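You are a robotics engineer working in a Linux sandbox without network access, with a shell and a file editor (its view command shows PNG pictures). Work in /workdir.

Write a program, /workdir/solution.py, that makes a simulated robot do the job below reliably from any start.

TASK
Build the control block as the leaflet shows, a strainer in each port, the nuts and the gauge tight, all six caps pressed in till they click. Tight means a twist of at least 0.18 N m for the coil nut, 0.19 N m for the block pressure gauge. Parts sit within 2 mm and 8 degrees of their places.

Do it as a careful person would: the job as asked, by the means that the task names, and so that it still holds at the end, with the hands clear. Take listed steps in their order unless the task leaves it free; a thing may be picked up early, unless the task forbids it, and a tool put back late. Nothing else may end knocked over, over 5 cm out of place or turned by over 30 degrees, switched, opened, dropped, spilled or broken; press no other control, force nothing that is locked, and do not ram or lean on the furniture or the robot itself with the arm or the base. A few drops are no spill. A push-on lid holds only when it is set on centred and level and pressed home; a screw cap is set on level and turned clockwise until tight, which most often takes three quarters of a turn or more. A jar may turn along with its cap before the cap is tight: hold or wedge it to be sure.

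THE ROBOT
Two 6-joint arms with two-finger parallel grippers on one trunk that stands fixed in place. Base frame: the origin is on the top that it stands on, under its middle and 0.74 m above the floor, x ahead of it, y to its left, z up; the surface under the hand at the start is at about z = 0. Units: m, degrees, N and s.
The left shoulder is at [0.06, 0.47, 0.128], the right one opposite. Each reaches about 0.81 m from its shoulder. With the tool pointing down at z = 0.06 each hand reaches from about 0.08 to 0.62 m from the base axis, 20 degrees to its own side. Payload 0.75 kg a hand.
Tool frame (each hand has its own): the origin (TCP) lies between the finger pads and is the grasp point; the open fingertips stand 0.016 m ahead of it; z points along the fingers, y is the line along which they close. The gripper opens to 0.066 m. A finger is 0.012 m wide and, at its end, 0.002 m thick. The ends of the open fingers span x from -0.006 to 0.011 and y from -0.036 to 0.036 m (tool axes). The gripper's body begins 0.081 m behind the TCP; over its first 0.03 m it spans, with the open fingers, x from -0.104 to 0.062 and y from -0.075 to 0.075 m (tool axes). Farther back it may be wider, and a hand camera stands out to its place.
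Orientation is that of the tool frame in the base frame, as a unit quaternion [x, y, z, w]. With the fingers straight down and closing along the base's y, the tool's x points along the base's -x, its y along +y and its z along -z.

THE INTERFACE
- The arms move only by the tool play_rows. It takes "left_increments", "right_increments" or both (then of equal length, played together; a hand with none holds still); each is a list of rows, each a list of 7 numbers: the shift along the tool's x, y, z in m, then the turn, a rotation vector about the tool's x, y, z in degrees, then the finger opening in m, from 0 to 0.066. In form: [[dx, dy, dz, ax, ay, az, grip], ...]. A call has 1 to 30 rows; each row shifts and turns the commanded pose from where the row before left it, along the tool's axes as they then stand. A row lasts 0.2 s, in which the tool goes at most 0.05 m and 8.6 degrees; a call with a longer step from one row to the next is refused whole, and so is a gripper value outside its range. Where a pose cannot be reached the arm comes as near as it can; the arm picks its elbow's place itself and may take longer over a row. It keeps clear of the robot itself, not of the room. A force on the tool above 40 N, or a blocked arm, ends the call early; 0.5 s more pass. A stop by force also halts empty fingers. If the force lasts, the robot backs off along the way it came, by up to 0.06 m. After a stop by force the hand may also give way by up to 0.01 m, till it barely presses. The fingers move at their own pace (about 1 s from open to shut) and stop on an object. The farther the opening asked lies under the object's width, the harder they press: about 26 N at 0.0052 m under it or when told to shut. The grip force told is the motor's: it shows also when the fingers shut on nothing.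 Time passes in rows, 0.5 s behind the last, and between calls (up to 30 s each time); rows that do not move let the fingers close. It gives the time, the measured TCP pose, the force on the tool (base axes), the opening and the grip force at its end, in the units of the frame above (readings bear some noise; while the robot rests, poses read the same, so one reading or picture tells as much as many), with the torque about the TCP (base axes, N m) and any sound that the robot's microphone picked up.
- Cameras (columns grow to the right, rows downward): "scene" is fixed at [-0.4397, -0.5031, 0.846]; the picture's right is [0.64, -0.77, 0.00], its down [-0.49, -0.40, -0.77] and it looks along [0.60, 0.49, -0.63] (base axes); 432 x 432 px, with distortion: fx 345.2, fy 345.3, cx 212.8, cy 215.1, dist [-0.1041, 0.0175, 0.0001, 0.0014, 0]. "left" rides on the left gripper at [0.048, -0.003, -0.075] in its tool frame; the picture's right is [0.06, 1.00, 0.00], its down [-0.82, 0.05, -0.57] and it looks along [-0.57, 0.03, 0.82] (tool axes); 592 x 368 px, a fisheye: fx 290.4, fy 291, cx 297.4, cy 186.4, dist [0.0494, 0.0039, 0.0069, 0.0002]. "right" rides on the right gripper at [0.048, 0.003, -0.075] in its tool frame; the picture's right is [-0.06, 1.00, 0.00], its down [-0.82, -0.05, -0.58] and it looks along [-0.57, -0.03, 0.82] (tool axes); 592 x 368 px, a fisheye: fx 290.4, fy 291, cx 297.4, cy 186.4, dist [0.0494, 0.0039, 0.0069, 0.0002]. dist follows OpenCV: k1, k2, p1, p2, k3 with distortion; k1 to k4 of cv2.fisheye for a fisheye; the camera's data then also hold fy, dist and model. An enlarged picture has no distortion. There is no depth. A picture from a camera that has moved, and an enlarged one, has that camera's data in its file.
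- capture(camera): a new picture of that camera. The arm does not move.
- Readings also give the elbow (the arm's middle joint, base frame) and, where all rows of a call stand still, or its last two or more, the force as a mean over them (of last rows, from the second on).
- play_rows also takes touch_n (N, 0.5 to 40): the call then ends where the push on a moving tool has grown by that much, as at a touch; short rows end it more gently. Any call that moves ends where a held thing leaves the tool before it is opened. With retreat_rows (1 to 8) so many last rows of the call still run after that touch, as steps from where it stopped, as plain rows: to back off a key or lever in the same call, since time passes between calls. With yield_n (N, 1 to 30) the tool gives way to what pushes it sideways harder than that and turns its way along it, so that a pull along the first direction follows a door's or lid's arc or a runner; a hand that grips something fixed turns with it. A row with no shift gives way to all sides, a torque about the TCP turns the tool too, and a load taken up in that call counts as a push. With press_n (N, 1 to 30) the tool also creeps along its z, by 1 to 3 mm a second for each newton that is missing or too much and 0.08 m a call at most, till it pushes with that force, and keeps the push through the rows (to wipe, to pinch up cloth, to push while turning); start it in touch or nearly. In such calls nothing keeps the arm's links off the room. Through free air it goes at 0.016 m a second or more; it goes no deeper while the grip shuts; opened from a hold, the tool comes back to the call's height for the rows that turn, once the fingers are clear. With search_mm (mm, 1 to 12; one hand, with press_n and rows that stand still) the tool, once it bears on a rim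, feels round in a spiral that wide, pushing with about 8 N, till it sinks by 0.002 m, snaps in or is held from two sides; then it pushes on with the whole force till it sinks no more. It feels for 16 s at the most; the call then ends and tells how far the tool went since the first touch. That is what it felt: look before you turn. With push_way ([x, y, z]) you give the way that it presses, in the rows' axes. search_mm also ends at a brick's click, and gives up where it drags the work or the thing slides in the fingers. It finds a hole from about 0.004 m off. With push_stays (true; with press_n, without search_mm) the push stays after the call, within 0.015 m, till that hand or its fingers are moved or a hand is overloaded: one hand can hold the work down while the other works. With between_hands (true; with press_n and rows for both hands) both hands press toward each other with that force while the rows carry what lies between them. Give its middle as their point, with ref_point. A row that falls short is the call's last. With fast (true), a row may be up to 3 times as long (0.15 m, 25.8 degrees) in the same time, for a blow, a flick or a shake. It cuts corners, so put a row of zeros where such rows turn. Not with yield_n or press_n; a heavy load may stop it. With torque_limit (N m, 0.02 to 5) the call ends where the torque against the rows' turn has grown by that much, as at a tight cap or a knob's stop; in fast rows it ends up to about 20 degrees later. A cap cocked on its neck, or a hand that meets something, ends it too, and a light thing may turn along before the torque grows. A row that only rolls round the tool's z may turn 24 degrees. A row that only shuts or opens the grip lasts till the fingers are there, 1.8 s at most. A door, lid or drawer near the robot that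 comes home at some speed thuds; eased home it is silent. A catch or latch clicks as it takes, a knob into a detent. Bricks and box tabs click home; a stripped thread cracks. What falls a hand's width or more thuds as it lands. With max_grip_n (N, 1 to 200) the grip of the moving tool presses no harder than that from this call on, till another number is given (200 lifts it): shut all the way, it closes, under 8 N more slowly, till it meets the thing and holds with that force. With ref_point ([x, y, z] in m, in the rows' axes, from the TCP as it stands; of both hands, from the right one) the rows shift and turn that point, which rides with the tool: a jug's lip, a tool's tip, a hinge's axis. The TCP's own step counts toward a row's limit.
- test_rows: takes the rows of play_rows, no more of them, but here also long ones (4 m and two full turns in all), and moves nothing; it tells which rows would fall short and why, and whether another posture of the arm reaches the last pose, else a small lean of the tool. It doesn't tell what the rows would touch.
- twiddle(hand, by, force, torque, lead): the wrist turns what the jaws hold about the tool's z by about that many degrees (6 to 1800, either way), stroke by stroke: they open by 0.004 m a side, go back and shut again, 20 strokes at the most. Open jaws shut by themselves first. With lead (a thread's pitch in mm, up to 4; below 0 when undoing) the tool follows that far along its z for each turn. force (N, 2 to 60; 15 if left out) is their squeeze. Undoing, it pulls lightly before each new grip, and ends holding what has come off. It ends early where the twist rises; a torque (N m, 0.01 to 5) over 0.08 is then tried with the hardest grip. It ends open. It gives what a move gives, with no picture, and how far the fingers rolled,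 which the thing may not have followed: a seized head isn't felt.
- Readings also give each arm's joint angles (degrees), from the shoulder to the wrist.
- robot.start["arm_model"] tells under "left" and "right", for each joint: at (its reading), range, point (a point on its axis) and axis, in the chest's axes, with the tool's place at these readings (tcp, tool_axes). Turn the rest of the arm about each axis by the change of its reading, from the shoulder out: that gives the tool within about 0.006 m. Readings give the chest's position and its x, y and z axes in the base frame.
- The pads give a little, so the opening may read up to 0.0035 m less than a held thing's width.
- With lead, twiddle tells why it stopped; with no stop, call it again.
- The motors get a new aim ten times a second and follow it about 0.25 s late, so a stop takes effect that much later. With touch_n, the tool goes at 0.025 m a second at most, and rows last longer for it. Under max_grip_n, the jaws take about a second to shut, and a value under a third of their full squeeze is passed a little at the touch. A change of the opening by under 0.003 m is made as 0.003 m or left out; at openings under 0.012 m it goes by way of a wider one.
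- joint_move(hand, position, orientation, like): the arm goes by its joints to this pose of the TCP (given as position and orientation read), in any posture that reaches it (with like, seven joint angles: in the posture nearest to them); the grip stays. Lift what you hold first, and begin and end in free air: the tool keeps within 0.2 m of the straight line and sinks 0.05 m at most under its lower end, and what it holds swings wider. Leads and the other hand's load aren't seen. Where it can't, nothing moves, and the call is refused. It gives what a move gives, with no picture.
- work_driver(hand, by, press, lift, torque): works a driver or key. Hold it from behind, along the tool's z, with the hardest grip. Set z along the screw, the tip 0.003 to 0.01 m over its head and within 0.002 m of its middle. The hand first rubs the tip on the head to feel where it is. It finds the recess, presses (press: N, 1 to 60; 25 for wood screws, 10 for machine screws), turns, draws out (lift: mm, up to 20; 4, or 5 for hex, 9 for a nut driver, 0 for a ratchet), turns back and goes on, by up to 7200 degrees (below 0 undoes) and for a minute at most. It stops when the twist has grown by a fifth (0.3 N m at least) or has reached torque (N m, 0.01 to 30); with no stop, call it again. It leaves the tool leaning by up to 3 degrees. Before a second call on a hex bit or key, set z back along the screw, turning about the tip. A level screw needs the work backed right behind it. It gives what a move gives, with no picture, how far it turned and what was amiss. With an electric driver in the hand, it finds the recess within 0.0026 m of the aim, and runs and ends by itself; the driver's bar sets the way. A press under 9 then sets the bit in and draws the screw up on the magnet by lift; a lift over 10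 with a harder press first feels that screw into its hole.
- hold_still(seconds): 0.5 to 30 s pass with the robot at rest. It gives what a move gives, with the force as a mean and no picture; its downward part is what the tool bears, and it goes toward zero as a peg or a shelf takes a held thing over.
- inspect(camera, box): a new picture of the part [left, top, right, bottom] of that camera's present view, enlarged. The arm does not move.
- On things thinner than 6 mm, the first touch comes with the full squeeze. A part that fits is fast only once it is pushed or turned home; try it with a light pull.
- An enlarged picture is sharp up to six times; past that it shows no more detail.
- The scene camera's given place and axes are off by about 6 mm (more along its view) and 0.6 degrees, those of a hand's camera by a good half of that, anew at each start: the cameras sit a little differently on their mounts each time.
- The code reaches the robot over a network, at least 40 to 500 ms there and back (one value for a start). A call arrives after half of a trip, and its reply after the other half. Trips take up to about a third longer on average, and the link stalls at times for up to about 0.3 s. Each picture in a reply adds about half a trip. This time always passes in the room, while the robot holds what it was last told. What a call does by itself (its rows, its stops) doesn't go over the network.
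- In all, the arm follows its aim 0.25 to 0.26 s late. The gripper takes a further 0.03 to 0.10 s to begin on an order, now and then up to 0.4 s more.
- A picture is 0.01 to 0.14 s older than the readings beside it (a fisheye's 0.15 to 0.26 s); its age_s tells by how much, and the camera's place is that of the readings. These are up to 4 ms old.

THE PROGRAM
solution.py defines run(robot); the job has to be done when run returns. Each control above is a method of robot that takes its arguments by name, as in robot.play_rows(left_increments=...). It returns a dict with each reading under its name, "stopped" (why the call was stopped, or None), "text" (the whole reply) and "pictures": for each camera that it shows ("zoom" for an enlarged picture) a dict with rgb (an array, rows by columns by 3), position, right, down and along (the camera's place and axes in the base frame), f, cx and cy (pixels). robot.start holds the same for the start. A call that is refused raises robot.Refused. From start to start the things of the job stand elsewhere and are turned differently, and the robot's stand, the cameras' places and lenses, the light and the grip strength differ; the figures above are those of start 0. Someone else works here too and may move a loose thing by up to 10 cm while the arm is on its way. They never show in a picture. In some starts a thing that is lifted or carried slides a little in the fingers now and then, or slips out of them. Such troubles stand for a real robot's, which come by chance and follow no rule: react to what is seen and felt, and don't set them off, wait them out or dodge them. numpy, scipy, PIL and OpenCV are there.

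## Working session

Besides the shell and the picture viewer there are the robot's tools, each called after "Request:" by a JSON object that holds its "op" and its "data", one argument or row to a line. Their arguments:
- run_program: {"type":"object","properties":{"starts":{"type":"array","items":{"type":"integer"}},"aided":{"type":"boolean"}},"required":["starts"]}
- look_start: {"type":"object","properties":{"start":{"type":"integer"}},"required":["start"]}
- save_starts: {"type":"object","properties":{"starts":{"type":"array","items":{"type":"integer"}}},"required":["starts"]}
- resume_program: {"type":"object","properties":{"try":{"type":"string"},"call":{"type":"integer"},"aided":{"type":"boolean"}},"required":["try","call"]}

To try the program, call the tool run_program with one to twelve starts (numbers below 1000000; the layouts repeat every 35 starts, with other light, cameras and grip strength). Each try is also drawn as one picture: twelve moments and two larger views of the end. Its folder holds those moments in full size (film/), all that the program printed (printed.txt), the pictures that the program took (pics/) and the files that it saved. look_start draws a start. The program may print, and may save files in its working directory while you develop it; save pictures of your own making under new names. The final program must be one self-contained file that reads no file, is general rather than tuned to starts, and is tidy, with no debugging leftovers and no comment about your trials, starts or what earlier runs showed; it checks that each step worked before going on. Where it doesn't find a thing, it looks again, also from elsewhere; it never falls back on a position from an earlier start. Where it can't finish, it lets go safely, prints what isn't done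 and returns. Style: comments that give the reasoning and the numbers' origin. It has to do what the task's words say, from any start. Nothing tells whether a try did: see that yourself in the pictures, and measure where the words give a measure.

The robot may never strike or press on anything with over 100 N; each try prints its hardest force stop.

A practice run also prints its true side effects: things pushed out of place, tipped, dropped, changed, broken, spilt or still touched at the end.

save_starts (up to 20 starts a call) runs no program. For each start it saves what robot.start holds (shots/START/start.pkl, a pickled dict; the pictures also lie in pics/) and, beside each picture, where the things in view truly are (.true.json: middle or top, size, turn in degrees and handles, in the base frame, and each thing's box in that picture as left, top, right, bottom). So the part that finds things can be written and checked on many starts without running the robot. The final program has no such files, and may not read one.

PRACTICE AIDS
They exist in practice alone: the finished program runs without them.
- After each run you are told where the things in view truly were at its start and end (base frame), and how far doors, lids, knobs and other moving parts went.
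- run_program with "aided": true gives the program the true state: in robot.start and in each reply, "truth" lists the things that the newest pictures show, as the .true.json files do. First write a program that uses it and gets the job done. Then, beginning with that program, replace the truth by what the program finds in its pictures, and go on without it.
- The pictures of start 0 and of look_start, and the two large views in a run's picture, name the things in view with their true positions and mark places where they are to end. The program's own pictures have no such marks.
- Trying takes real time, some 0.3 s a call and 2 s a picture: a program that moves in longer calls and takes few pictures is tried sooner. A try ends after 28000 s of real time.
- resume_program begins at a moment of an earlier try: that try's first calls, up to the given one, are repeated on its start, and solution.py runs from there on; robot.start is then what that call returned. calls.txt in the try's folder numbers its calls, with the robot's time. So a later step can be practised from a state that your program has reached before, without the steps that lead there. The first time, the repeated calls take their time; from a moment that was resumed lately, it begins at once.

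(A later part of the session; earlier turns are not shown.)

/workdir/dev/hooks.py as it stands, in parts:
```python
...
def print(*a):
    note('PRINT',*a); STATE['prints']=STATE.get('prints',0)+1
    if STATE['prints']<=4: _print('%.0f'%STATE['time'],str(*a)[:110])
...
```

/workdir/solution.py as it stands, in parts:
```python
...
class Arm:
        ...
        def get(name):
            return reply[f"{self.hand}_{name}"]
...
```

View /workdir/runs/035_start55/film.png

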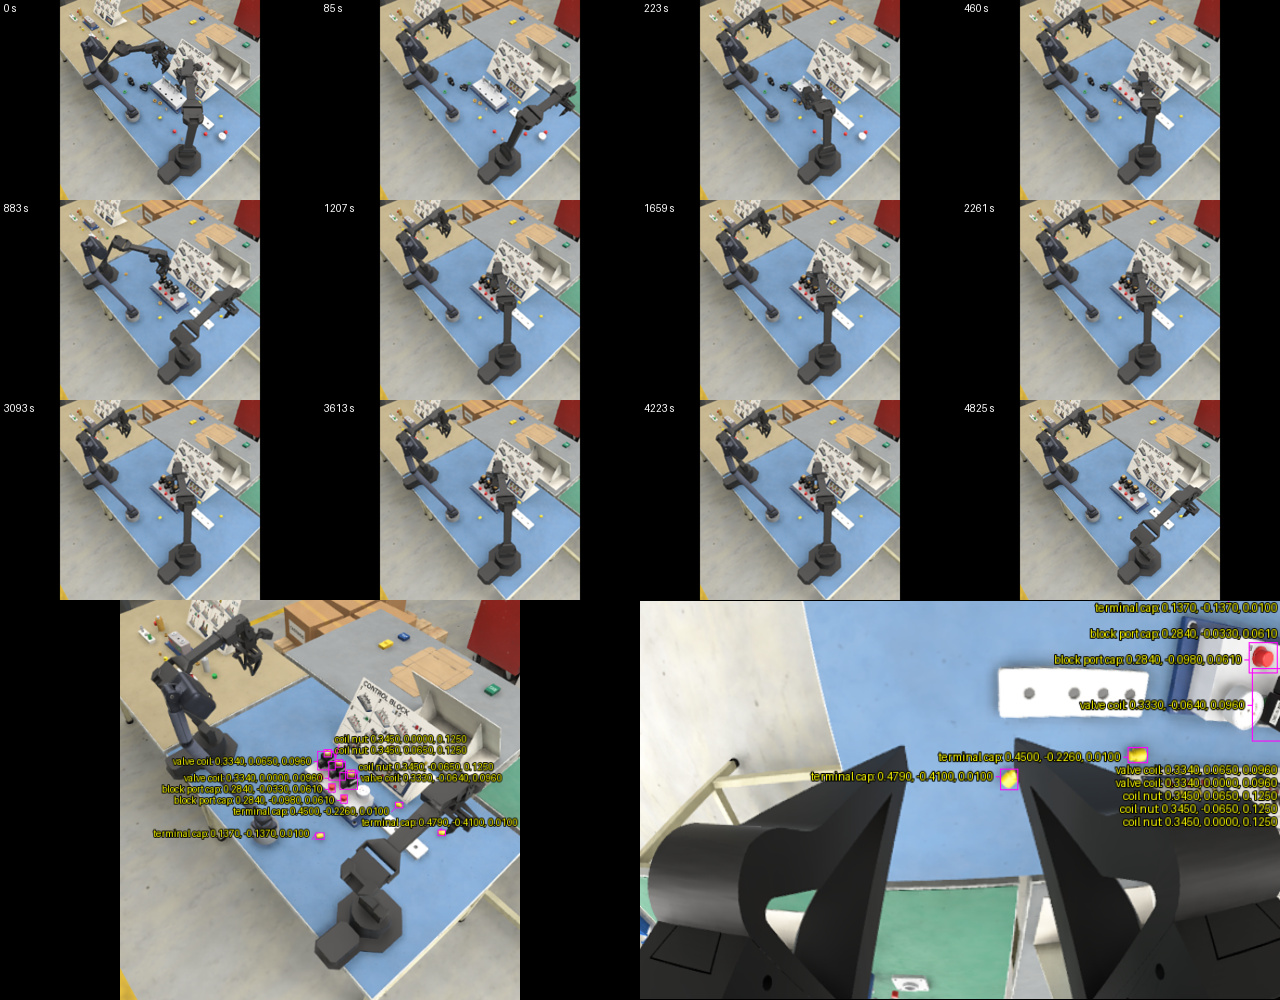

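```bash
cd /workdir && cat dev/src/80_skills.py dev/src/90_run.py
```

```text
# ---------------------------------------------------------------- handling parts

def examine(arm):
    """Measures how the part truly lies in the fingers: it shifts when they shut, and may slide later."""
    load, best = arm.load, None
    view = arm.look(apply(arm.tool @ load.T, load.shape.middle), load.shape.span + 0.016)
    view.hidden = np.zeros_like(view.fingers)  # the camera looks in between the fingers
    seen_from = inv(view.in_tool)
    for x, z, tilt in sorted(itertools.product((0, -4, 4), (0, 4, -4), (0, -12, 12)), key=np.count_nonzero):
        guess = pivoted(PAD, pose((x * MM, 0, z * MM), ry(tilt * DEG))) @ load.T
        fit = load.shape.fit(view, lambda d: seen_from @ pivoted(PAD, nudge(d)) @ guess,
                             (2 * MM, MM, 2 * MM, 0.015, 0.06, 0.02), (24, 14, 8, 4, 3))
        if best is None or fit.score > best.score + 0.03:
            best = fit
        if best.share > 0.58:
            break
    note('exam', best, offset(pose(PAD), view.in_tool @ best.T @ inv(load.T) @ pose(PAD)), 'n%d' % np.count_nonzero((x, z, tilt)), view=view, fit=(load.shape, best.T))  #D
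    if best.share < 0.3:
        raise Setback(f"the {load.shape.name} cannot be made out in the hand")
    load.T = view.in_tool @ best.T


def pick(bench, arm, part, grip, width):
    """Looks at the part from close by, takes it by the grip and lifts it."""
    def grasp():
        tool = part.T @ grip
        return moved(tool, EZ * headroom(tool, width, underside(part.shape, part.T)))

    bench.go(arm, moved(grasp(), EZ * HOVER), opening_for(arm, grasp(), width, bench.solids(part)))
    part = bench.confirm(arm.look(part.middle), part)
    tool, solids = grasp(), bench.solids(part)
    if np.isinf(effort(arm, tool[None], width, solids, (0, 0.015))):
        raise Setback(f"no room for the hand at the {part.shape.name}")
    if not arm.admits(moved(tool, -EZ * MM)):
        arm.berth += 3 * MM
        raise Setback(f"this grip on the {part.shape.name} takes the hand too near the robot")
    arm.grip = min(opening_for(arm, tool, width, solids), OPEN)
    # The fingers are lined up while their ends are still over the part.
    over = apply(part.T, part.shape.corners)[:, 2].max() - apply(tool, PAD)[2] + 0.008
    arm.glide(moved(tool, EZ * (over + 0.007)))
    m0 = arm.settle(moved(tool, EZ * over), MM, 2.5 * MM)
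    n0 = arm.tries  #D
    arm.glide(moved(tool, EZ * 8 * MM))
    m1 = arm.settle(tool, 0.8 * MM, MM, tries=4)
    slack = apply(inv(arm.tool), part.middle) - apply(inv(grip), part.shape.middle)
    part.weight = 0  # whatever happens now, the next look knows better
    arm.set_grip(0)
    note('grasp', m0, n0, m1, arm.tries, 'w%.1f/%.1f' % (arm.width * 1e3, width * 1e3))  #D
    if not -3.6 * MM < arm.width - width < 1.5 * MM:  # the pads give by up to 3.5 mm
        raise Setback(f"the fingers did not shut on the {part.shape.name} as they should")
    bench.loose.remove(part)
    arm.load = Part(part.shape, moved(inv(grip), slack * (1, 0, 1)), part.rest)
    on_stem = norm(apply(bench.block, STEMS) - part.middle * (1, 1, 0) - EZ * BLOCK_TOP, axis=1).min() < 0.025
    arm.rise(max(HOVER, on_stem * (STEM_TOP + 0.012 - underside(part.shape, part.T))))
    examine(arm)


def bring(bench, arm, place, height):
    """Carries the part to `height` over the pose `place`, and measures it there once more."""
    planned = arm.load.T
    bench.go(arm, within_reach(arm, moved(place, EZ * height) @ inv(planned)))
    examine(arm)
    slid = offset(inv(planned), inv(arm.load.T))
    if norm(slid[:3]) > 4 * MM or norm(slid[3:]) > 6 * DEG:
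        raise Setback(f"the {arm.load.shape.name} has slid in the fingers")


def lower(arm, place, gap, tolerance):
    """Sets the part's foot `gap` over the pose `place`; returns the tool pose that would put it there."""
    tool = place @ inv(arm.load.T)
    if (arm.tool - tool)[2, 3] > gap + 0.012:
        arm.glide(moved(tool, EZ * (gap + 0.007)))
    m0 = arm.settle(moved(tool, EZ * gap), tolerance, 1.5 * MM, arm.load.T[:3, 3])
    note('lower', m0, arm.tries, '%.1f°' % (norm(offset(arm.tool, tool)[3:]) / DEG))  #D
    return tool


def let_go(bench, arm):
    arm.set_grip(opening_for(arm, arm.tool, arm.width + MM, bench.solids()))
    arm.load = None


def set_down(bench, arm, place, rest):
    """Rests the part on the table, to be taken anew."""
    shape = arm.load.shape
    bring(bench, arm, place, HOVER)
    bench.update(arm.look(place[:3, 3]))
    if min(solid.distance(apply(place, shape.middle)) for solid in bench.solids()) < shape.span + 0.005:
        raise Setback("something lies where the part was to be set down")
    arm.hop(moved(lower(arm, place, 3 * MM, 1.5 * MM), -EZ * 2 * MM), free=False)
    rested = arm.tool @ arm.load.T
    note('rested', offset(place, rested))  #D
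    let_go(bench, arm)
    bench.loose.append(Part(shape, moved(place, (rested - place)[:3, 3] * (1, 1, 0)), rest))
    arm.rise(HOVER)


def put_aside(bench, arm):
    """Lays the part on open table however it sits in the fingers, for when nothing else will do; returns where."""
    spot = bench.open_spots(arm.load.shape, (0.2, -0.2 * SIDE[arm.hand], 0))[0]
    tool = pose(spot, downward(0))
    low = min(apply(tool @ arm.load.T, arm.load.shape.corners)[:, 2].min(), -0.016)
    bench.go(arm, moved(tool, EZ * (HOVER - low)))
    arm.glide(moved(tool, EZ * (3 * MM - low)))
    let_go(bench, arm)
    arm.rise(HOVER)
    return spot


def height_in_seat(bench, view, seat, heights):
    """How far over its home the part is seen on the seat's axis, trying from each of `heights`; or None."""
    shape, eye = seat.shape, apply(inv(seat.home), view.camera[:3, 3])
    higher = [other for other in bench.fitted if other is not seat.part and other.T[2, 3] > seat.home[2, 3]]
    view.hidden = view.fingers | view.cover(lumps_of(higher), view.camera)
    seen_from, best = inv(view.camera) @ seat.home, None
    for height in heights:
        def outline(from_part):
            columns = shape.outline(from_part)
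            X = columns[0] + EZ * height
            if seat.on_stem:
                hidden = behind_cylinder(eye, X + unit(eye - X) * MM, (0, 0), 0.0068, -1, seat.mouth)
            else:
                way = (seat.mouth - MM - X[:, 2:]) / (eye[2] - X[:, 2:])
                hidden = (way[:, 0] > 0) & (norm((X + way * (eye - X))[:, :2], axis=1) > 0.0066)
            return [column[~hidden] for column in columns]

        fit = Fit(view, outline, lambda x: seen_from @ pose(x[:3] + EZ * height, rz(x[3])),
                  (0.7 * MM, 0.7 * MM, 2 * MM, 0.08), (20, 12, 7, 4, 3), slack=1.5)
        if best is None or fit.score > best.score + 0.03:
            best = fit
    found = view.camera @ best.T
    note('seat', best, offset(seat.home, found), view=view, fit=(shape, best.T))  #D
    # Filled seats give a share over 0.5 and a fifth or more of the part's colour; empty ones up to 0.4 and a twelfth.
    coloured = telltale(view, shape, view.hidden)[Part(shape, found).showing(view, view.hidden)[0]]
    return found if best.share > 0.45 and best.count >= 8 and coloured.sum() > 0.1 * coloured.size else None


def peck(arm, mouth, depth):
    """Lets the part down in short steps; returns whether it gets `depth` below the pose `mouth`.

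    The arm is soft sideways, so a chamfer leads the part in from about a millimetre off.
    """
    tool = lower(arm, mouth, 2.5 * MM, 0.6 * MM)
    seen = []  #D
    for level in (0.5 * MM, 3.5 * MM, 6.5 * MM):
        arm.hop(moved(tool, -EZ * level), free=False)
        sunk = (mouth - arm.tool @ arm.load.T)[2, 3]
        seen.append((arm.tool @ arm.load.T - mouth)[:3, 3])  #D
        if sunk > depth:
            break
    note('peck', *seen)  #D
    return sunk > depth


# Where to try for a hole (mm): at its reckoned middle, then on two rings round it.
TRIES = np.array([(0, 0, 0)] * 2 + [rz(a * DEG)[:, 0] * 1.1 for a in (0, 180, 60, 240, 120, 300)]
                 + [rz(a * DEG)[:, 0] * 2.1 for a in (30, 210, 90, 270, 150, 330)]) * MM


def insert(bench, arm, seat, place):
    """Puts the part into its hole or over its stem, as far as the fingers can take it, and lets go."""
    def above():
        return (arm.tool @ arm.load.T - seat.home)[2, 3] - seat.handed

    mouth = moved(place, EZ * seat.mouth)
    bring(bench, arm, mouth, 0.02)
    arm.sounds.clear()
    if not any(peck(arm, moved(mouth, shift), min(4 * MM, 0.6 * (seat.mouth - seat.handed))) for shift in TRIES):
        raise Setback(f"the {seat.shape.name} does not go into its place")
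    arm.glide(moved(arm.tool, -EZ * (above() + MM)), 0.006)
    note('down', (arm.tool @ arm.load.T - seat.home)[:3, 3], '%.1f' % (above() * 1e3))  #D
    if seat.snaps or above() > 2.5 * MM:  # the pads hold some 25 N along the fingers
        arm.push((10, 16, 22) if seat.snaps else (5, 10), arm.load.T[:3, 3])
    if above() > 5.5 * MM and not seat.on_stem:  # let go there, it would topple
        raise Setback(f"the {seat.shape.name} does not go down far enough")
    try:
        let_go(bench, arm)
        arm.rise(max(0.035, STEM_TOP + 0.012 - apply(arm.tool, PAD)[2]) if seat.on_stem else 0.035)
    finally:
        seat.clicked = arm.snapped()  # a cap that the grip held askew snaps only once it is let go
    return arm.look(seat.home[:3, 3] + EZ * seat.shape.middle[2], seat.shape.span + 0.02)


def upright_arm(bench, point, width, solids):
    """The arm that best points straight down at `point`, whichever way its fingers stand; and that pose."""
    tools = pose(point + PAD, downward(np.arange(12) * 30 * DEG))
    costs = [effort(arm, tools, width, solids, (0, 0.004)) + 0.3 * (arm not in bench.out) for arm in bench.arms]
    k, n = np.unravel_index(np.argmin(costs), np.shape(costs))
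    if np.isinf(costs[k][n]):
        raise Setback("neither arm can point straight down there")
    return bench.arms[k], tools[n]


def push_home(bench, seat):
    """Presses a cap with the shut fingers' ends, which cannot slide as a grip does."""
    top = seat.part.T[:3, 3] + EZ * (seat.shape.height + 8 * MM)
    arm, tool = upright_arm(bench, top, 0, bench.solids(seat.part))
    bench.go(arm, within_reach(arm, moved(tool, EZ * 0.02)), 0)
    arm.sounds.clear()
    arm.glide(moved(tool, EZ * 7 * MM))
    arm.settle(tool, MM, 1.5 * MM)
    arm.hop(moved(tool, -EZ * 6 * MM), free=False)
    note('touch', apply(arm.tool, PAD) - seat.home[:3, 3])  #D
    try:
        arm.push((16, 22, 27, 30), EZ * 0.016)  # push fits take up to 25 N; the robot stops at 40 N
        arm.rise(0.03)
    finally:
        seat.clicked, seat.pushes = arm.snapped(), seat.pushes + 1


STROKE = 165 * DEG  # the last joint turns 175 degrees either way


def tighten(bench, seat):
    """Screws a nut or the gauge home, stroke by stroke, by the last joint alone."""
    width, point = seat.shape.holds[0][1:3]
    # The soft arm sinks by up to 7 mm in a stroke; from this height the fingers' ends stay off the coil.
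    arm, tool = upright_arm(bench, apply(seat.home, point + EZ * 5 * MM), width, bench.solids(seat.part))
    opening = width + 0.009

    def poised(height):
        """The tool's pose at this height over its hold, with the last joint as it stands."""
        return arm.tool_at(np.r_[arm.joints_for(moved(tool, EZ * height))[:5], arm.q[5]])

    def astray():
        """A grip that slips rolls sideways off the part."""
        return norm((arm.tool - tool)[:2, 3]) > 3 * MM

    def take_hold(roll):
        """Grips anew at this angle of the last joint; returns the twist that its own friction shows."""
        if astray():
            arm.rise(0.02)
            arm.hop(poised(0.014))
        arm.hop(poised(0.007))  # so that the way back drags nothing along
        arm.roll(roll - 6 * DEG - arm.q[5])
        m0 = arm.settle(poised(0), 0.7 * MM, 1.2 * MM)
        arm.roll(6 * DEG)
        idle = arm.twist
        arm.set_grip(0)
        note('hold', m0, arm.tries, 'idle%.2f w%.1f' % (idle, arm.width * 1e3))  #D
        if abs(arm.width - width) > 4 * MM:
            raise Setback(f"the fingers did not shut on the {seat.shape.name} as they should")
        return idle

    def stroke():
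        """Turns through the joint's whole range; returns whether the part resisted on the way."""
        take_hold(-STROKE)
        # The stop on torque comes about 0.3 s late; the big gauge, on which no grip slips, is turned slower.
        step, stopped = (11 if seat.shape is NUT else 5.5) * DEG, None
        while not (stopped or astray()) and arm.q[5] < STROKE - 8 * DEG:
            stopped = arm.roll(min(STROKE - arm.q[5], 29.9 * step), step, torque_limit=0.08)
        note('stroke', '%.0f° %.2f' % (arm.q[5] / DEG, arm.twist), apply(arm.tool, PAD) - apply(tool, PAD), stopped and 'stopped')  #D
        arm.set_grip(opening)
        return stopped or astray()

    def nip():
        """Turns on in steps of 2 degrees; returns the twist that two readings showed, in units of tight."""
        idle, twists = take_hold(-60 * DEG), [0, 0]
        while len(twists) < 22 and sorted(twists)[-2] < 1.5 and not astray():
            arm.roll(2 * DEG)
            twists.append((arm.twist - idle) / seat.twist)
        note('nip', [round(float(t * seat.twist), 2) for t in twists[2:]], apply(arm.tool, PAD) - apply(tool, PAD), arm.sounds)  #D
        arm.set_grip(opening)
        return sorted(twists)[-2]

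    bench.go(arm, within_reach(arm, moved(tool, EZ * 0.025)), opening)
    arm.glide(moved(tool, EZ * 4 * MM))
    # The joint's friction blurs the twist by about a quarter of what is asked for, so the aim is half
    # as much again. A weak grip slips before that; then three nips beyond the mark will do.
    nips = 0
    for _ in range(16):
        if nips or stroke():
            twist = nip()
            nips = nips + 1 if twist > 0.7 else 0
            if twist > 1.5 or nips >= 3 and twist > 1.1:
                return arm.rise(0.03)
    raise Setback(f"the {seat.shape.name} turns without getting tight")
# ---------------------------------------------------------------- the job

class Job:
    """Works through the leaflet's steps: strainers, port caps, gauge, spacers, coils, nuts, terminal caps."""
    PATIENCE = 14  # setbacks in a row after which a step is given up

    def __init__(self, robot):
        self.bench, self.seats, self.seat, self.lost_at = Bench(robot), {}, None, None

    def lay_out(self):
        """The seats' heights (mm over the table) were found by letting each part down onto the block."""
        for shape, places, home, mouth, handed in (
                (STRAINER, PORTS, 25, 56, 43), (PORT_CAP, PORTS, 48, 56, 48), (GAUGE, [GAUGE_HOLE], 44, 56, 52),
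                (SPACER, STEMS, 65, 127, 65), (COIL, STEMS, 74, 127, 74), (NUT, STEMS, 118, 127, 123),
                (TERMINAL_CAP, STEMS + COIL.SOCKET, 94, 102, 94)):
            self.seats[shape] = [Seat(shape, self.bench.block @ pose((*place[:2], home * MM)),
                                      (mouth - home) * MM, (handed - home) * MM) for place in places]

    def undone(self):
        return [seat for seats in self.seats.values() for seat in seats if not seat.done]

    def work(self):
        steps = setbacks = 0
        while (not self.seats or self.undone()) and setbacks <= self.PATIENCE and steps <= 3 * self.PATIENCE:
            left, steps = len(self.undone()), steps + 1
            checkpoint(self)  #D
            try:
                if self.seats:
                    self.advance(self.seats[self.undone()[0].shape], setbacks)
                else:
                    self.bench.survey(self.bench.calibrate())
                    self.lay_out()
            except Exception as setback:  # whatever it was, backing off and looking again is the remedy
                print(f"{self.undone()[0].shape.name if left else 'survey'}: {setback}")
                isinstance(setback, Setback) or note('CRASH', traceback.format_exc())  #D
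                setbacks += 1
                self.recover()
            if len(self.undone()) != left:
                steps = setbacks = 0

    def advance(self, seats, setbacks):
        """Takes the next step towards filling these seats."""
        bench, shape = self.bench, seats[0].shape
        for seat in seats:
            if seat.part and not seat.done:
                return self.finish(seat)
        planner = Planner(bench, shape, whim=0.7 * setbacks)
        arm = next((arm for arm in bench.arms if arm.load), None)
        if arm and setbacks % 4 == 3:  # it will not go as it is held
            self.lost_at = put_aside(bench, arm)
            return
        if arm is None:
            parts = [part for part in bench.loose if part.shape is shape]
            # A lost part may be in the way of the others; one that was never seen may be behind them.
            if bench.missing(shape) > 0 and not (parts and setbacks > 3):
                return self.find(seats)
            parts = [part for part in parts if part.rest == PERCHED] or parts
            choice = planner.choose_pick(parts, [seat for seat in seats if not seat.part])
            if choice is None:
                bench.reconsider(parts[0])
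                raise Setback("no grip gets one to its place")
            self.seat, arm, part, grip, width = choice
            self.lost_at = part.middle
            note('\nPICK', shape.name, seats.index(self.seat), arm.hand, part.middle[:3], 'rest%d lean%.0f w%.0f e%.0f' % (part.rest, angle_between((part.T @ grip)[:3, 2], -EZ) / DEG, width * 1e3, planner.least))  #D
            pick(bench, arm, part, grip, width)
        place, rest = planner.choose_release(arm, self.seat)
        note('\nTO', 'seat' if rest is None else 'rest%d' % rest, place[:2, 3], 'lean%.0f' % (angle_between((place @ inv(arm.load.T))[:3, 2], -EZ) / DEG))  #D
        self.lost_at = place[:3, 3]
        if rest is not None:
            set_down(bench, arm, place, rest)
        elif not self.occupied(self.seat, insert(bench, arm, self.seat, place)):
            raise Setback("it is not seen in its place")

    def views_of(self, seat):
        """Yields close pictures of the seat, the first from the robot's side."""
        bench, point = self.bench, seat.home[:3, 3] + EZ * min(seat.shape.high[2], 0.03)
        arm = min(bench.arms, key=lambda arm: norm(point - shoulder(arm.hand)) - 0.08 * (arm in bench.out))
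        for yaw in (35, 80, -10, 125):
            try:
                bench.go(arm, within_reach(arm, looking_at(point, SIDE[arm.hand] * yaw * DEG, 0, 0.17)), 0.05)
            except Setback:
                continue
            yield arm.look(point, seat.shape.span + 0.02)

    def occupied(self, seat, view):
        """Whether the picture shows a part in the seat; the map follows what it shows."""
        T = height_in_seat(self.bench, view, seat, sorted({0, seat.handed, min(seat.mouth, seat.handed + 5 * MM)}))
        if seat.part:
            self.bench.fitted.remove(seat.part)
        seat.part = None if T is None else Part(seat.shape, T, PERCHED)
        if seat.part:
            self.bench.fitted.append(seat.part)
        return T is not None

    def finish(self, seat):
        """Tightens or presses what needs it, and counts the seat as done if the part is seen at home."""
        note('\nFINISH', seat.shape.name)  #D
        self.lost_at = seat.home[:3, 3]
        if seat.twist:
            tighten(self.bench, seat)
        elif seat.snaps and not seat.clicked:
            push_home(self.bench, seat)
        elif seat.at_home():
            seat.done = True
            return
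        if not any(self.occupied(seat, view) and seat.at_home() for view in self.views_of(seat)):
            seat.clicked = False
            if seat.part and seat.shape in (SPACER, COIL):  # it has jammed on the stem and must come off again
                self.bench.fitted.remove(seat.part)
                self.bench.loose.append(seat.part)
                seat.part = None
            raise Setback("it is not seen at home")
        if seat.snaps and not seat.clicked:
            if seat.pushes < 3:
                raise Setback("no click was heard")
            print(f"{seat.shape.name}: no click was heard, but it sits at home and gives no further")
        if seat.shape is NUT:
            self.aim_at_socket(self.seats[NUT].index(seat))
        seat.done = True

    def aim_at_socket(self, n):
        """The nut may have taken its coil along as far as the rail allows, and the socket with it."""
        coil, cap = self.seats[COIL][n], self.seats[TERMINAL_CAP][n]
        for view in self.views_of(coil):
            T = height_in_seat(self.bench, view, coil, [0])
            if T is not None:
                coil.part.T, cap.home[:2, 3] = T, apply(T, COIL.SOCKET)[:2]
                return
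        raise Setback("the coil under the nut cannot be made out")

    def find(self, seats):
        """Looks for a part that is unaccounted for; it may have fallen into a seat."""
        for seat in seats:
            if not seat.part and self.lost_at is not None and norm((seat.home[:3, 3] - self.lost_at)[:2]) < 0.08:
                if any(self.occupied(seat, view) for view in itertools.islice(self.views_of(seat), 2)):
                    return
        self.bench.search(seats[0].shape, self.lost_at)
        if self.bench.missing(seats[0].shape) > 0:
            raise Setback("one is nowhere to be seen")

    def recover(self):
        """After a setback: notes a lost load, frees the fingers and draws the hand straight up."""
        for arm in self.bench.out:
            try:
                if arm.load and not arm.holding():
                    self.lost_at, arm.load = arm.tool[:3, 3], None
                if not arm.load and arm.grip == 0:
                    arm.set_grip(arm.width + 0.008)
                tips = apply(arm.tool @ arm.load.T, arm.load.shape.corners) if arm.load else apply(arm.tool, [PAD])
                over_block = (np.abs(apply(inv(self.bench.block), arm.tool[:3, 3]))[:2] < (0.09, 0.17)).all()
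                rise = (STEM_TOP + 0.015 if over_block else 0.05) - tips[:, 2].min()
                if rise > 0:
                    arm.rise(rise)
            except Setback as setback:
                print(f"while backing off: {setback}")

    def leave(self):
        """Lays down what is still held, takes the hands away and tells what is not done."""
        for arm in self.bench.arms:
            for _ in range(3):
                try:
                    if arm.load:
                        put_aside(self.bench, arm)
                    if arm in self.bench.out:
                        self.bench.park(arm)
                except Setback as setback:
                    print(f"while leaving: {setback}")
                    self.recover()
        for shape in SHAPES:
            count = sum(not seat.done for seat in self.seats[shape]) if self.seats else stock(shape)
            if count:
                print(f"not done: {count} of {stock(shape)} {shape.name}(s)")


def run(robot):
    job = Job(robot)
    job.work()
    job.leave()
```

```bash
cd /workdir && awk '$2>1050 && $2<1500' runs/035_start55/calls.txt | awk '{printf "%s:%s%s ", $1, $2, ($4=="play_rows"?"p":($4=="joint_move"?"j":($4=="inspect"?"I":$4)))} END{print ""}'
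```

```text
631:1056.7p 632:1057.9p 633:1058.7j 634:1062.5p 635:1063.3j 636:1064.1p 637:1065.2p 638:1071.9p 639:1072.9p 640:1073.7j 641:1077.5p 642:1078.3j 643:1079.1j 644:1079.8p 645:1080.8p 646:1085.2p 647:1086.0j 648:1087.1p 649:1087.9j 650:1089.5p 651:1090.3j 652:1091.1p 653:1092.2p 654:1093.1p 655:1093.9p 656:1094.6p 657:1095.4p 658:1096.1p 659:1096.9p 660:1097.7p 661:1098.4p 662:1099.4p 663:1100.9p 664:1102.7p 665:1102.8I 666:1104.4p 667:1104.5I 668:1109.5p 669:1116.1p 670:1116.9p 671:1117.0I 672:1117.2test_rows 673:1118.8p 674:1119.5j 675:1120.5p 676:1121.3j 677:1122.2p 678:1124.6p 679:1124.7I 680:1126.9p 681:1127.6j 682:1128.4p 683:1129.4p 684:1132.3p 685:1132.4I 686:1135.3p 687:1135.3I 688:1135.5test_rows 689:1137.3p 690:1138.1j 691:1139.0p 692:1139.8j 693:1140.8p 694:1143.0p 695:1143.0I 696:1145.9p 697:1146.0I 698:1147.6p 699:1148.4j 700:1149.2j 701:1150.0j 702:1150.9p 703:1151.9p 704:1154.0p 705:1154.1I 706:1156.0p 707:1157.7p 708:1158.5j 709:1159.5p 710:1160.3j 711:1161.0p 712:1162.0p 713:1169.4p 714:1170.3p 715:1171.1j 716:1174.9p 717:1175.7j 718:1176.5p 719:1177.5p 720:1184.9p 721:1185.8p 722:1186.6j 723:1190.4p 724:1191.2j 725:1191.9p 726:1192.9p 727:1199.5p 728:1200.4p 729:1201.2j 730:1205.0p 731:1205.8j 732:1206.5p 733:1207.5p 734:1214.0p 735:1215.0p 736:1215.8j 737:1219.6p 738:1220.4j 739:1221.2j 740:1222.0j 741:1222.8j 742:1223.6j 743:1224.3p 744:1225.3p 745:1238.2p 746:1239.2p 747:1240.0j 748:1243.8p 749:1244.6j 750:1245.3p 751:1246.3p 752:1252.8p 753:1253.8p 754:1254.6j 755:1258.5p 756:1259.3j 757:1260.0p 758:1261.0p 759:1267.5p 760:1268.5p 761:1269.3j 762:1273.1p 763:1273.9j 764:1274.6p 765:1275.6p 766:1287.7p 767:1288.7p 768:1289.5j 769:1293.2p 770:1294.0j 771:1294.8p 772:1295.8p 773:1302.7p 774:1303.7p 775:1304.5j 776:1308.2p 777:1309.0j 778:1309.8p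 779:1310.8p 780:1317.3p 781:1318.3p 782:1319.1j 783:1322.9p 784:1323.7j 785:1324.4p 786:1325.4p 787:1332.3p 788:1333.3p 789:1334.1j 790:1337.9p 791:1338.7j 792:1339.4p 793:1340.4p 794:1346.9p 795:1347.9p 796:1348.7j 797:1352.5p 798:1353.3j 799:1354.3p 800:1355.3p 801:1364.2p 802:1365.2p 803:1366.0j 804:1369.9p 805:1370.7j 806:1371.4p 807:1372.4p 808:1382.5p 809:1383.5p 810:1384.3j 811:1388.0p 812:1388.9j 813:1389.6p 814:1390.6p 815:1397.2p 816:1398.1p 817:1398.9j 818:1402.7p 819:1403.5j 820:1404.3j 821:1405.1j 822:1405.8p 823:1406.8p 824:1413.3p 825:1414.5p 826:1416.1p 827:1422.7p 828:1426.2p 829:1427.8p 830:1428.6j 831:1429.5p 832:1430.3j 833:1431.1p 834:1432.0p 835:1438.6p 836:1439.5p 837:1440.3j 838:1444.1p 839:1444.9j 840:1445.7p 841:1446.6p 842:1453.2p 843:1454.2p 844:1455.0j 845:1458.7p 846:1459.5j 847:1460.3p 848:1461.2p 849:1467.8p 850:1468.7p 851:1469.5j 852:1473.3p 853:1474.1j 854:1474.9p 855:1475.8p 856:1484.4p 857:1485.3p 858:1486.1j 859:1489.9p 860:1490.7j 861:1491.5p 862:1492.8p 863:1499.4p 
```

```bash
cd /workdir && cat dev/src/30_arm.py
```

```text
# ---------------------------------------------------------------- one arm

OPEN = 0.066
PAD = np.array([0, 0, 0.012])  # the tapered fingers touch near their ends, this far ahead of the TCP
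WIDE_VIEW = (126, 0, 466, 340)  # the part of a hand camera's picture that the gripper's body leaves free


class Arm:
    """Moves one arm to true poses. `q`, `reading` and `aim` are in the robot's own, uncorrected terms."""

    # Friction and weight make each joint stop short of its aim, so the aim has to lie this far beyond
    # it on the way down (first row) and up. SAG adds to that for each metre that the arm stands out
    # from the joint. These are measured values to start from; hop() keeps them up.
    LAG = np.array([[-0.3, 0.32, -0.3, 0, -0.07, -0.28], [0.3, 0.33, 0.15, 0, -0.05, 0.28]]) * DEG
    SAG = np.array([[0, -4.7, -2.2, 0, 0, 0], [0, -1.6, -0.9, 0, 0, 0]]) * DEG
    FINE = np.array([0.05, 0.1, 0.1, 0.1, 0.15, 0.4]) * DEG  # a joint that moves less has no clear way
    STIFFNESS = np.array([43, 265, 227, 78, 37, 10.4])  # N m per radian that a joint is held off its aim

    def __init__(self, robot, hand):
        self.robot, self.hand, self.lag = robot, hand, self.LAG.copy()
        self.offsets, self.base, self.mount, self.mount_doubt = np.zeros(6), np.eye(4), np.eye(4), 5 * MM
        self.load = None  # the part in the fingers, with its pose in the tool frame
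        self.berth = 0.126  # test_rows lets the hand come about this near to the arm's own foot
        self.sounds = []
        self.read(robot.start)
        self.aim, self.grip = self.reading, OPEN
        picture = robot.start["pictures"][hand]
        self.lens = inv(self.reading) @ camera_pose(picture)
        self.focal, self.centre = picture["f"], np.array([picture["cx"], picture["cy"]])
        self.frame = np.array(picture["rgb"].shape[1::-1])

    def read(self, reply):
        def get(name):
            return reply[f"{self.hand}_{name}"]
        self.reading = pose(get("position"), Rotation.from_quat(get("orientation")).as_matrix())
        self.angles, self.width = get("joint angles"), get("gripper_width")
        # The quaternion and the joint angles are both rounded to about 0.1 degrees; the position is finer.
        side, q = SIDE[self.hand], inverse(self.hand, self.reading)
        J = 10 * jacobian(self.hand, q)
        told = np.delete(self.angles, 2) * (side, 1, 1, side, 1, side) * DEG
        self.q = q + np.linalg.solve(1.3 * np.eye(6) + J.T @ J, told - q)
        self.twist = -np.array(get("wrist_torque")) @ self.reading[:3, 2]  # against a clockwise turn
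        self.sounds += [line for line in reply.get("text", "").splitlines() if "heard" in line]

    def tool_at(self, q):
        return self.base @ forward(self.hand, q + self.offsets)

    @property
    def tool(self):
        return self.tool_at(self.q)

    def joints_for(self, T):
        return inverse(self.hand, inv(self.base) @ T) - self.offsets

    def allows(self, q):
        return ((q > JOINT_LOW) & (q < JOINT_HIGH)).all(-1) & (q[..., 2] + self.offsets[2] > JOINT_LOW[2])

    def look(self, point=None, radius=0.06):
        """A wide view, or one that is enlarged to show `radius` around a point."""
        box = WIDE_VIEW
        if point is not None:
            Y = apply(inv(self.tool @ self.mount @ self.lens), point)
            half = np.clip(self.focal * radius / norm(Y), 60, 170)
            middle = self.centre + self.focal * angle_between(Y, EZ) * unit(Y[:2])  # a fisheye maps angles
            middle = np.clip(middle, half, self.frame - half)
            box = np.r_[middle - half, middle + half]
        picture = self.robot.inspect(camera=self.hand, box=[int(edge) for edge in box])["pictures"]["zoom"]
        return View(picture, self)

    def send(self, rows, **options):
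        """Plays rows; returns why the robot stopped early, if it did."""
        try:
            reply = self.robot.play_rows(**{f"{self.hand}_increments": rows}, **options)
        except self.robot.Refused as refusal:
            return f"refused: {refusal}"
        self.read(reply)
        return reply["stopped"]

    def play(self, aims):
        for first in range(0, len(aims), 30):
            rows = []
            for aim in aims[first:first + 30]:
                step = offset(self.aim, aim)
                rows.append([*map(float, step[:3]), *map(float, step[3:] / DEG), self.grip])
                self.aim = aim
            stopped = self.send(rows)
            if stopped:
                self.sync()
                raise Setback(stopped)

    def set_grip(self, width):
        self.grip = float(np.clip(width, 0, OPEN))
        self.play([self.aim])

    def holding(self):
        """Whether there is still something between the fingers."""
        self.send([[0.0] * 7])
        return self.width > 0.005

    def snapped(self):
        """Whether a cap was heard to snap in, and not to pop out again."""
        return re.findall("snap|pop", " ".join(self.sounds))[-1:] == ["snap"]

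    def admits(self, T):
        """Whether the robot's own check lets the tool go straight to T."""
        step = offset(self.aim, forward(self.hand, self.lagged(self.joints_for(T), 0)))
        row = [*map(float, step[:3]), *map(float, step[3:] / DEG), self.grip]
        return "robot's body" not in self.robot.test_rows(**{f"{self.hand}_increments": [row]})["text"]

    def by_joints(self, aim):
        """A joint move to the aim; returns why the robot stopped early, if it did."""
        reply = self.robot.joint_move(hand=self.hand, position=aim[:3, 3].tolist(), like=self.angles,
                                      orientation=Rotation.from_matrix(aim[:3, :3]).as_quat().tolist())
        self.aim = aim
        self.read(reply)
        return reply["stopped"]

    def sync(self):
        """Makes the robot's commanded pose known again after a stop."""
        try:
            self.by_joints(forward(self.hand, self.lagged(self.q, 0)))
        except self.robot.Refused:
            self.aim = self.reading  # a stop leaves it at the measured pose

    def lagged(self, target, way):
        """The joint aim that brings the joints to `target` when they come from the side `way`."""
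        forearm = FOREARM * np.sin(target[1] + target[2])
        lag = self.lag + self.SAG * (0, UPPER_ARM * np.sin(target[1] + UPPER_ARM_BEND) + forearm, forearm, 0, 0, 0)
        return target + lag.mean(0) + (lag[1] - lag[0]) / 2 * way

    def steps(self, waypoints, stride=0.035):
        """Aims along straight joint-space legs, each within a row's limits, easing in and out."""
        path = np.array([inverse(self.hand, self.aim), *waypoints])
        path[:, 2] = np.maximum(path[:, 2], UPPER_ARM_BEND + 4 * DEG)
        fine = np.concatenate([np.linspace(a, b, 12)[:-1] for a, b in zip(path, path[1:])] + [path[-1:]])
        tools = forward(self.hand, fine)
        cost = [offset(a, b) for a, b in zip(tools, tools[1:])]
        cost = np.r_[0, np.cumsum([max(norm(c[:3]) / stride, norm(c[3:]) / (7 * DEG)) + 1e-9 for c in cost])]
        marks = np.linspace(0, cost[-1], int(np.ceil(cost[-1])) + 1)
        if len(marks) > 2:
            marks = np.sort(np.r_[marks, marks[1] / 3, marks[-1] - marks[1] / 3])
        aims = list(forward(self.hand, np.transpose([np.interp(marks[1:], cost, column) for column in fine.T])))
        return aims + aims[-1:]

    def follow(self, waypoints):
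        path = [self.q, *waypoints]
        self.play(self.steps([self.lagged(b, np.clip((b - a) / DEG, -1, 1)) for a, b in zip(path, path[1:])]))

    def glide(self, T, step=0.012):
        """Moves the tool along a straight line to T."""
        start = self.tool
        count = int(np.ceil(norm(T[:3, 3] - start[:3, 3]) / step + 1e-9))
        way = np.clip((self.joints_for(T) - self.q) / self.FINE, -1, 1)
        line = [self.joints_for(start @ nudge(offset(start, T) * k / count)) for k in range(1, count + 1)]
        self.play(self.steps([self.lagged(q, way) for q in line], step * 1.01))

    def rise(self, height):
        """Lifts the tool straight up, as far towards `height` as the arm reaches."""
        heights = np.linspace(height, 0, 10)
        self.glide(moved(self.tool, EZ * heights[self.allows(self.joints_for(
            moved(self.tool, EZ * heights[:, None]))).argmax()]))

    def hop(self, T, free=True):
        """A short move to T by the joints, which lands twice as closely as rows do.

        If it ends in free air, the lag is learnt from it: mostly from what exceeds the usual scatter.
        """
        target = self.joints_for(T)
        way = np.clip((target - self.q) / self.FINE, -1, 1)
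        try:
            stopped = self.by_joints(forward(self.hand, self.lagged(target, way)))
        except self.robot.Refused:
            return self.glide(T)
        if stopped:
            self.sync()
            raise Setback(stopped)
        record('hop', self.hand, target, way, self.lagged(target, way), self.q, free, self.load and self.load.shape.name)  #D
        if free:
            short = np.clip(target - self.q, -0.7 * DEG, 0.7 * DEG)
            short = 0.8 * short - 0.6 * np.clip(short, -0.25 * DEG, 0.25 * DEG)
            self.lag += short * (1, 1, 1, 0.5, 0.5, 0.5) * np.array([way == -1, way == 1])
            self.lag = np.clip(self.lag, self.LAG - DEG, self.LAG + DEG)

    def settle(self, T, tolerance, rise, point=PAD, tries=6):
        """Comes down to T, again and again till the readings put the tool's `point` where T would.

        Small corrections get lost in the joints' friction, while a fresh way down lands within about
        0.4 mm sideways. Returns what is still missing.
        """
        for n in range(tries):
            if n or (self.tool - T)[2, 3] < 3 * MM:
                self.hop(moved(T, EZ * 7 * MM))
            self.hop(T)
            miss, ease = apply(T, point) - apply(self.tool, point), 1 + 0.15 * n
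            if norm(miss[:2]) < tolerance * ease and abs(miss[2]) < rise * ease:
                break
        self.tries = n + 1  #D
        if norm(miss[:2]) > 2.5 * MM or abs(miss[2]) > 5 * MM:
            raise Setback("the hand does not get to its place")
        return miss

    def push(self, forces, point):
        """Bears down at the tool's `point` with one of the forces after the other, till something snaps.

        Each joint's aim is set off by as much as its share of the load bends it. An aim that merely
        lies lower would tilt the soft arm and push aslant.
        """
        rest = self.q
        bend = -jacobian(self.hand, rest + self.offsets, point)[2] / self.STIFFNESS
        way = np.clip(5 * bend / self.FINE, -1, 1)
        start = apply(self.tool, point)  #D
        for force in forces:
            if self.snapped():
                break
            self.play(self.steps([self.lagged(rest, way) + force * bend], 0.004))
            note('push', force, apply(self.tool, point) - start, np.round((self.q - rest) / DEG, 1).tolist(), STATE['reply'][self.hand + '_wrist_force'], self.sounds)  #D
        self.play(self.steps([self.lagged(self.q, way)], 0.01))  # eases off without pulling

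    def roll(self, by, step=22 * DEG, **options):
        """Turns the last joint alone, clockwise as seen from behind; returns why it stopped early."""
        count = int(abs(by) / step) + 1
        stopped = self.send([[0, 0, 0, 0, 0, float(by / count / DEG), self.grip]] * count, **options)
        self.aim = self.aim @ pose(R=rz(by))
        if stopped:
            self.sync()
        return stopped
```

```bash
cd /workdir && cat > tmp/probe55.py <<'EOF'
import numpy as np
from scipy.spatial.transform import Rotation
def show(tag, r):
    R = Rotation.from_quat(r['right_orientation']).as_matrix()
    tw = -np.array(r['right_wrist_torque']) @ R[:, 2]
    print(tag, 't%.1f' % r['time_s'], r['right_position'], 'tw%.3f' % tw, 'w%.4f' % r['right_gripper_width'], 'gf', r['right_gripper_force'], 'F', r['right_wrist_force'], 'j7', r['right_joint angles'][-1], r.get('stopped'))
def nuts(r):
    for t in r.get('truth') or []:
        s = str(t)
        if 'nut' in s or 'coil' in s:
            print('   ', s[:230])
def run(robot):
    show('start', robot.start)
    r = robot.capture(camera='right'); nuts(r)
    robot.inspect(camera='right', box=[220, 100, 380, 260])
    for i in range(14):
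        r = robot.play_rows(right_increments=[[0, 0, 0, 0, 0, 5, 0]] * 2)
        show(i, r)
    r = robot.capture(camera='right'); nuts(r)
    robot.inspect(camera='right', box=[220, 100, 380, 260])
    r = robot.play_rows(right_increments=[[0, 0, 0, 0, 0, 11, 0]] * 16, torque_limit=0.08)
    show('fast', r); print(r['text'][:900])
    r = robot.capture(camera='right'); nuts(r)
    robot.inspect(camera='right', box=[220, 100, 380, 260])
EOF
cp tmp/probe55.py solution.py
```

```text
(no output)
```

Request:
{"op": "resume_program", "data": {
  "try": "035_start55",
  "call": 823,
  "aided": true
}}

```text
start 55: the program ran to its end; ended at 1425 s after 21 calls; force stops 0; side effects: cb nut1 is still touched; picture: runs/036_start55/film.png
truly, at the start (base frame, m): coil spacer middle [0.082, 0.22, 0.005], turned 160.0 degrees; valve coil middle [0.413, -0.031, 0.022], turned 22.0 degrees; port strainer middle [0.433, -0.148, 0.011], turned 123.0 degrees; coil spacer middle [0.281, 0.164, 0.005], turned 56.0 degrees; valve coil middle [0.216, 0.151, 0.022], turned -152.0 degrees; port strainer middle [0.219, -0.113, 0.011], turned -2.0 degrees; coil spacer middle [0.405, 0.098, 0.005], turned -6.0 degrees; valve coil middle [0.175, 0.261, 0.022], turned -3.0 degrees; port strainer middle [0.144, -0.36, 0.011], turned 70.0 degrees; coil nut middle [0.205, 0.002, 0.007], turned -92.0 degrees; terminal cap middle [0.137, -0.137, 0.01], turned 164.0 degrees; block port cap middle [0.143, -0.285, 0.012], turned -167.0 degrees; coil nut middle [0.221, -0.042, 0.007], turned 179.0 degrees; terminal cap middle [0.479, -0.41, 0.01], turned 139.0 degrees; block port cap middle [0.289, -0.434, 0.012], turned 41.0 degrees; coil nut middle [0.195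, 0.369, 0.007], turned -97.0 degrees
truly, at the end (base frame, m): coil spacer middle [0.345, 0.065, 0.07], turned 10.0 degrees; valve coil middle [0.333, -0.064, 0.096], turned -94.0 degrees; coil spacer middle [0.345, 0.0, 0.07], turned 166.0 degrees; valve coil middle [0.334, 0.065, 0.096], turned -90.0 degrees; port strainer middle [0.284, 0.033, 0.036], turned -149.0 degrees; coil spacer middle [0.345, -0.065, 0.07], turned 150.0 degrees; valve coil middle [0.334, 0.0, 0.096], turned -90.0 degrees; port strainer middle [0.284, -0.097, 0.036], turned -102.0 degrees; coil nut middle [0.345, 0.065, 0.125], turned -36.0 degrees; terminal cap middle [0.137, -0.137, 0.01], turned 164.0 degrees; block port cap middle [0.284, -0.098, 0.061], turned 143.0 degrees; coil nut middle [0.345, -0.065, 0.126], turned 1.0 degrees; terminal cap middle [0.479, -0.41, 0.01], turned 139.0 degrees; block port cap middle [0.284, -0.033, 0.061], turned 20.0 degrees; coil nut middle [0.345, 0.0, 0.125], turned 130.0 degrees; terminal cap middle [0.45, -0.226, 0.01], turned -84.0 degrees
32]}
    {'name': 'coil nut', 'centre': [0.345, -0.065, 0.126], 'size': [0.027, 0.027, 0.014], 'yaw': 177.0, 'tilt': 179, 'foot_top_z': [0.119, 0.133]}
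    {'name': 'coil nut', 'centre': [0.345, 0.0, 0.125], 'size': [0.027, 0.027, 0.014], 'yaw': 130.0, 'tilt': 0, 'foot_top_z': [0.118, 0.132]}
fast t1424.6 [0.3434, -0.0635, 0.1431] tw0.138 w0.0254 gf 32.8 F [2.1, 3.0, 0.9] j7 151.4 None
time_s: 1424.6
left_position: [0.2958, 0.4721, 0.2982]
left_orientation: [-0.024, 1.0, 0.006, -0.004]
left_wrist_force: [-0.6, -0.1, -0.3]
left_wrist_torque: [-0.01, 0.0, 0.02]
left_gripper_width: 0.0505
left_gripper_force: 0.0
left_joint angles: [0.1, -21.5, 0.0, 98.2, -0.7, 103.9, 2.6]
left_elbow: [0.0059, 0.47, 0.4289]
right_position: [0.3434, -0.0635, 0.1431]
right_orientation: [0.746, 0.666, 0.009, -0.006]
right_wrist_force: [2.1, 3.0, 0.9]
right_wrist_torque: [-0.09, 0.11, 0.14]
right_gripper_width: 0.0254
right_gripper_force: 32.8
right_joint angles: [54.9, 27.8, 0.0, 66.5, 0.5, 84.5, 151.4]
right_elbow: [0.171, -0.3121, 0.366]
right joints allow a turn about the tool's z of: [20.0, -320.0]
chest position: [0.0, -0.0, 0.1281]
chest axes: [[1.0, 0.0, 0.0], [0.0, 1.0, 0.0], [0.0, 0.0, 1.0]]
    {'name': 'coil spacer', 'centre': [0.345, 0.065, 0.07], 'size': [0.028, 0.028, 0.009], 'yaw': 10.0, 'tilt': 0, 'foot_top_z': [0.065, 0.074]}
    {'name': 'valve coil', 'centre': [0.333, -0.064, 0.096], 'size': [0.036, 0.063, 0.044], 'yaw': -94.0, 'tilt': 0, 'foot_top_z': [0.074, 0.118]}
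    {'name': 'coil spacer', 'centre': [0.345, 0.0, 0.07], 'size': [0.028, 0.028, 0.009], 'yaw': 166.0, 'tilt': 0, 'foot_top_z': [0.065, 0.074]}
    {'name': 'valve coil', 'centre': [0.334, 0.065, 0.096], 'size': [0.036, 0.063, 0.044], 'yaw': -90.0, 'tilt': 0, 'foot_top_z': [0.074, 0.118]}
    {'name': 'coil spacer', 'centre': [0.345, -0.065, 0.07], 'size': [0.028, 0.028, 0.009], 'yaw': 150.0, 'tilt': 0, 'foot_top_z': [0.065, 0.074]}
    {'name': 'valve coil', 'centre': [0.334, 0.0, 0.096], 'size': [0.036, 0.063, 0.044], 'yaw': -90.0, 'tilt': 0, 'foot_top_z': [0.074, 0.118]}
    {'name': 'coil nut', 'centre': [0.345, 0.065, 0.125], 'size': [0.027, 0.027, 0.014], 'yaw': -36.0, 'tilt': 0, 'foot_top_z': [0.118, 0.132]}
    {'name': 'coil nut', 'centre': [0.345, -0.065, 0.126], 'size': [0.027, 0.027, 0.014], 'yaw': 2.0, 'tilt': 180, 'foot_top_z': [0.119, 0.133]}
    {'name': 'coil nut', 'centre': [0.345, 0.0, 0.125], 'size': [0.027, 0.027, 0.014], 'yaw': 130.0, 'tilt': 0, 'foot_top_z': [0.118, 0.132]}
```

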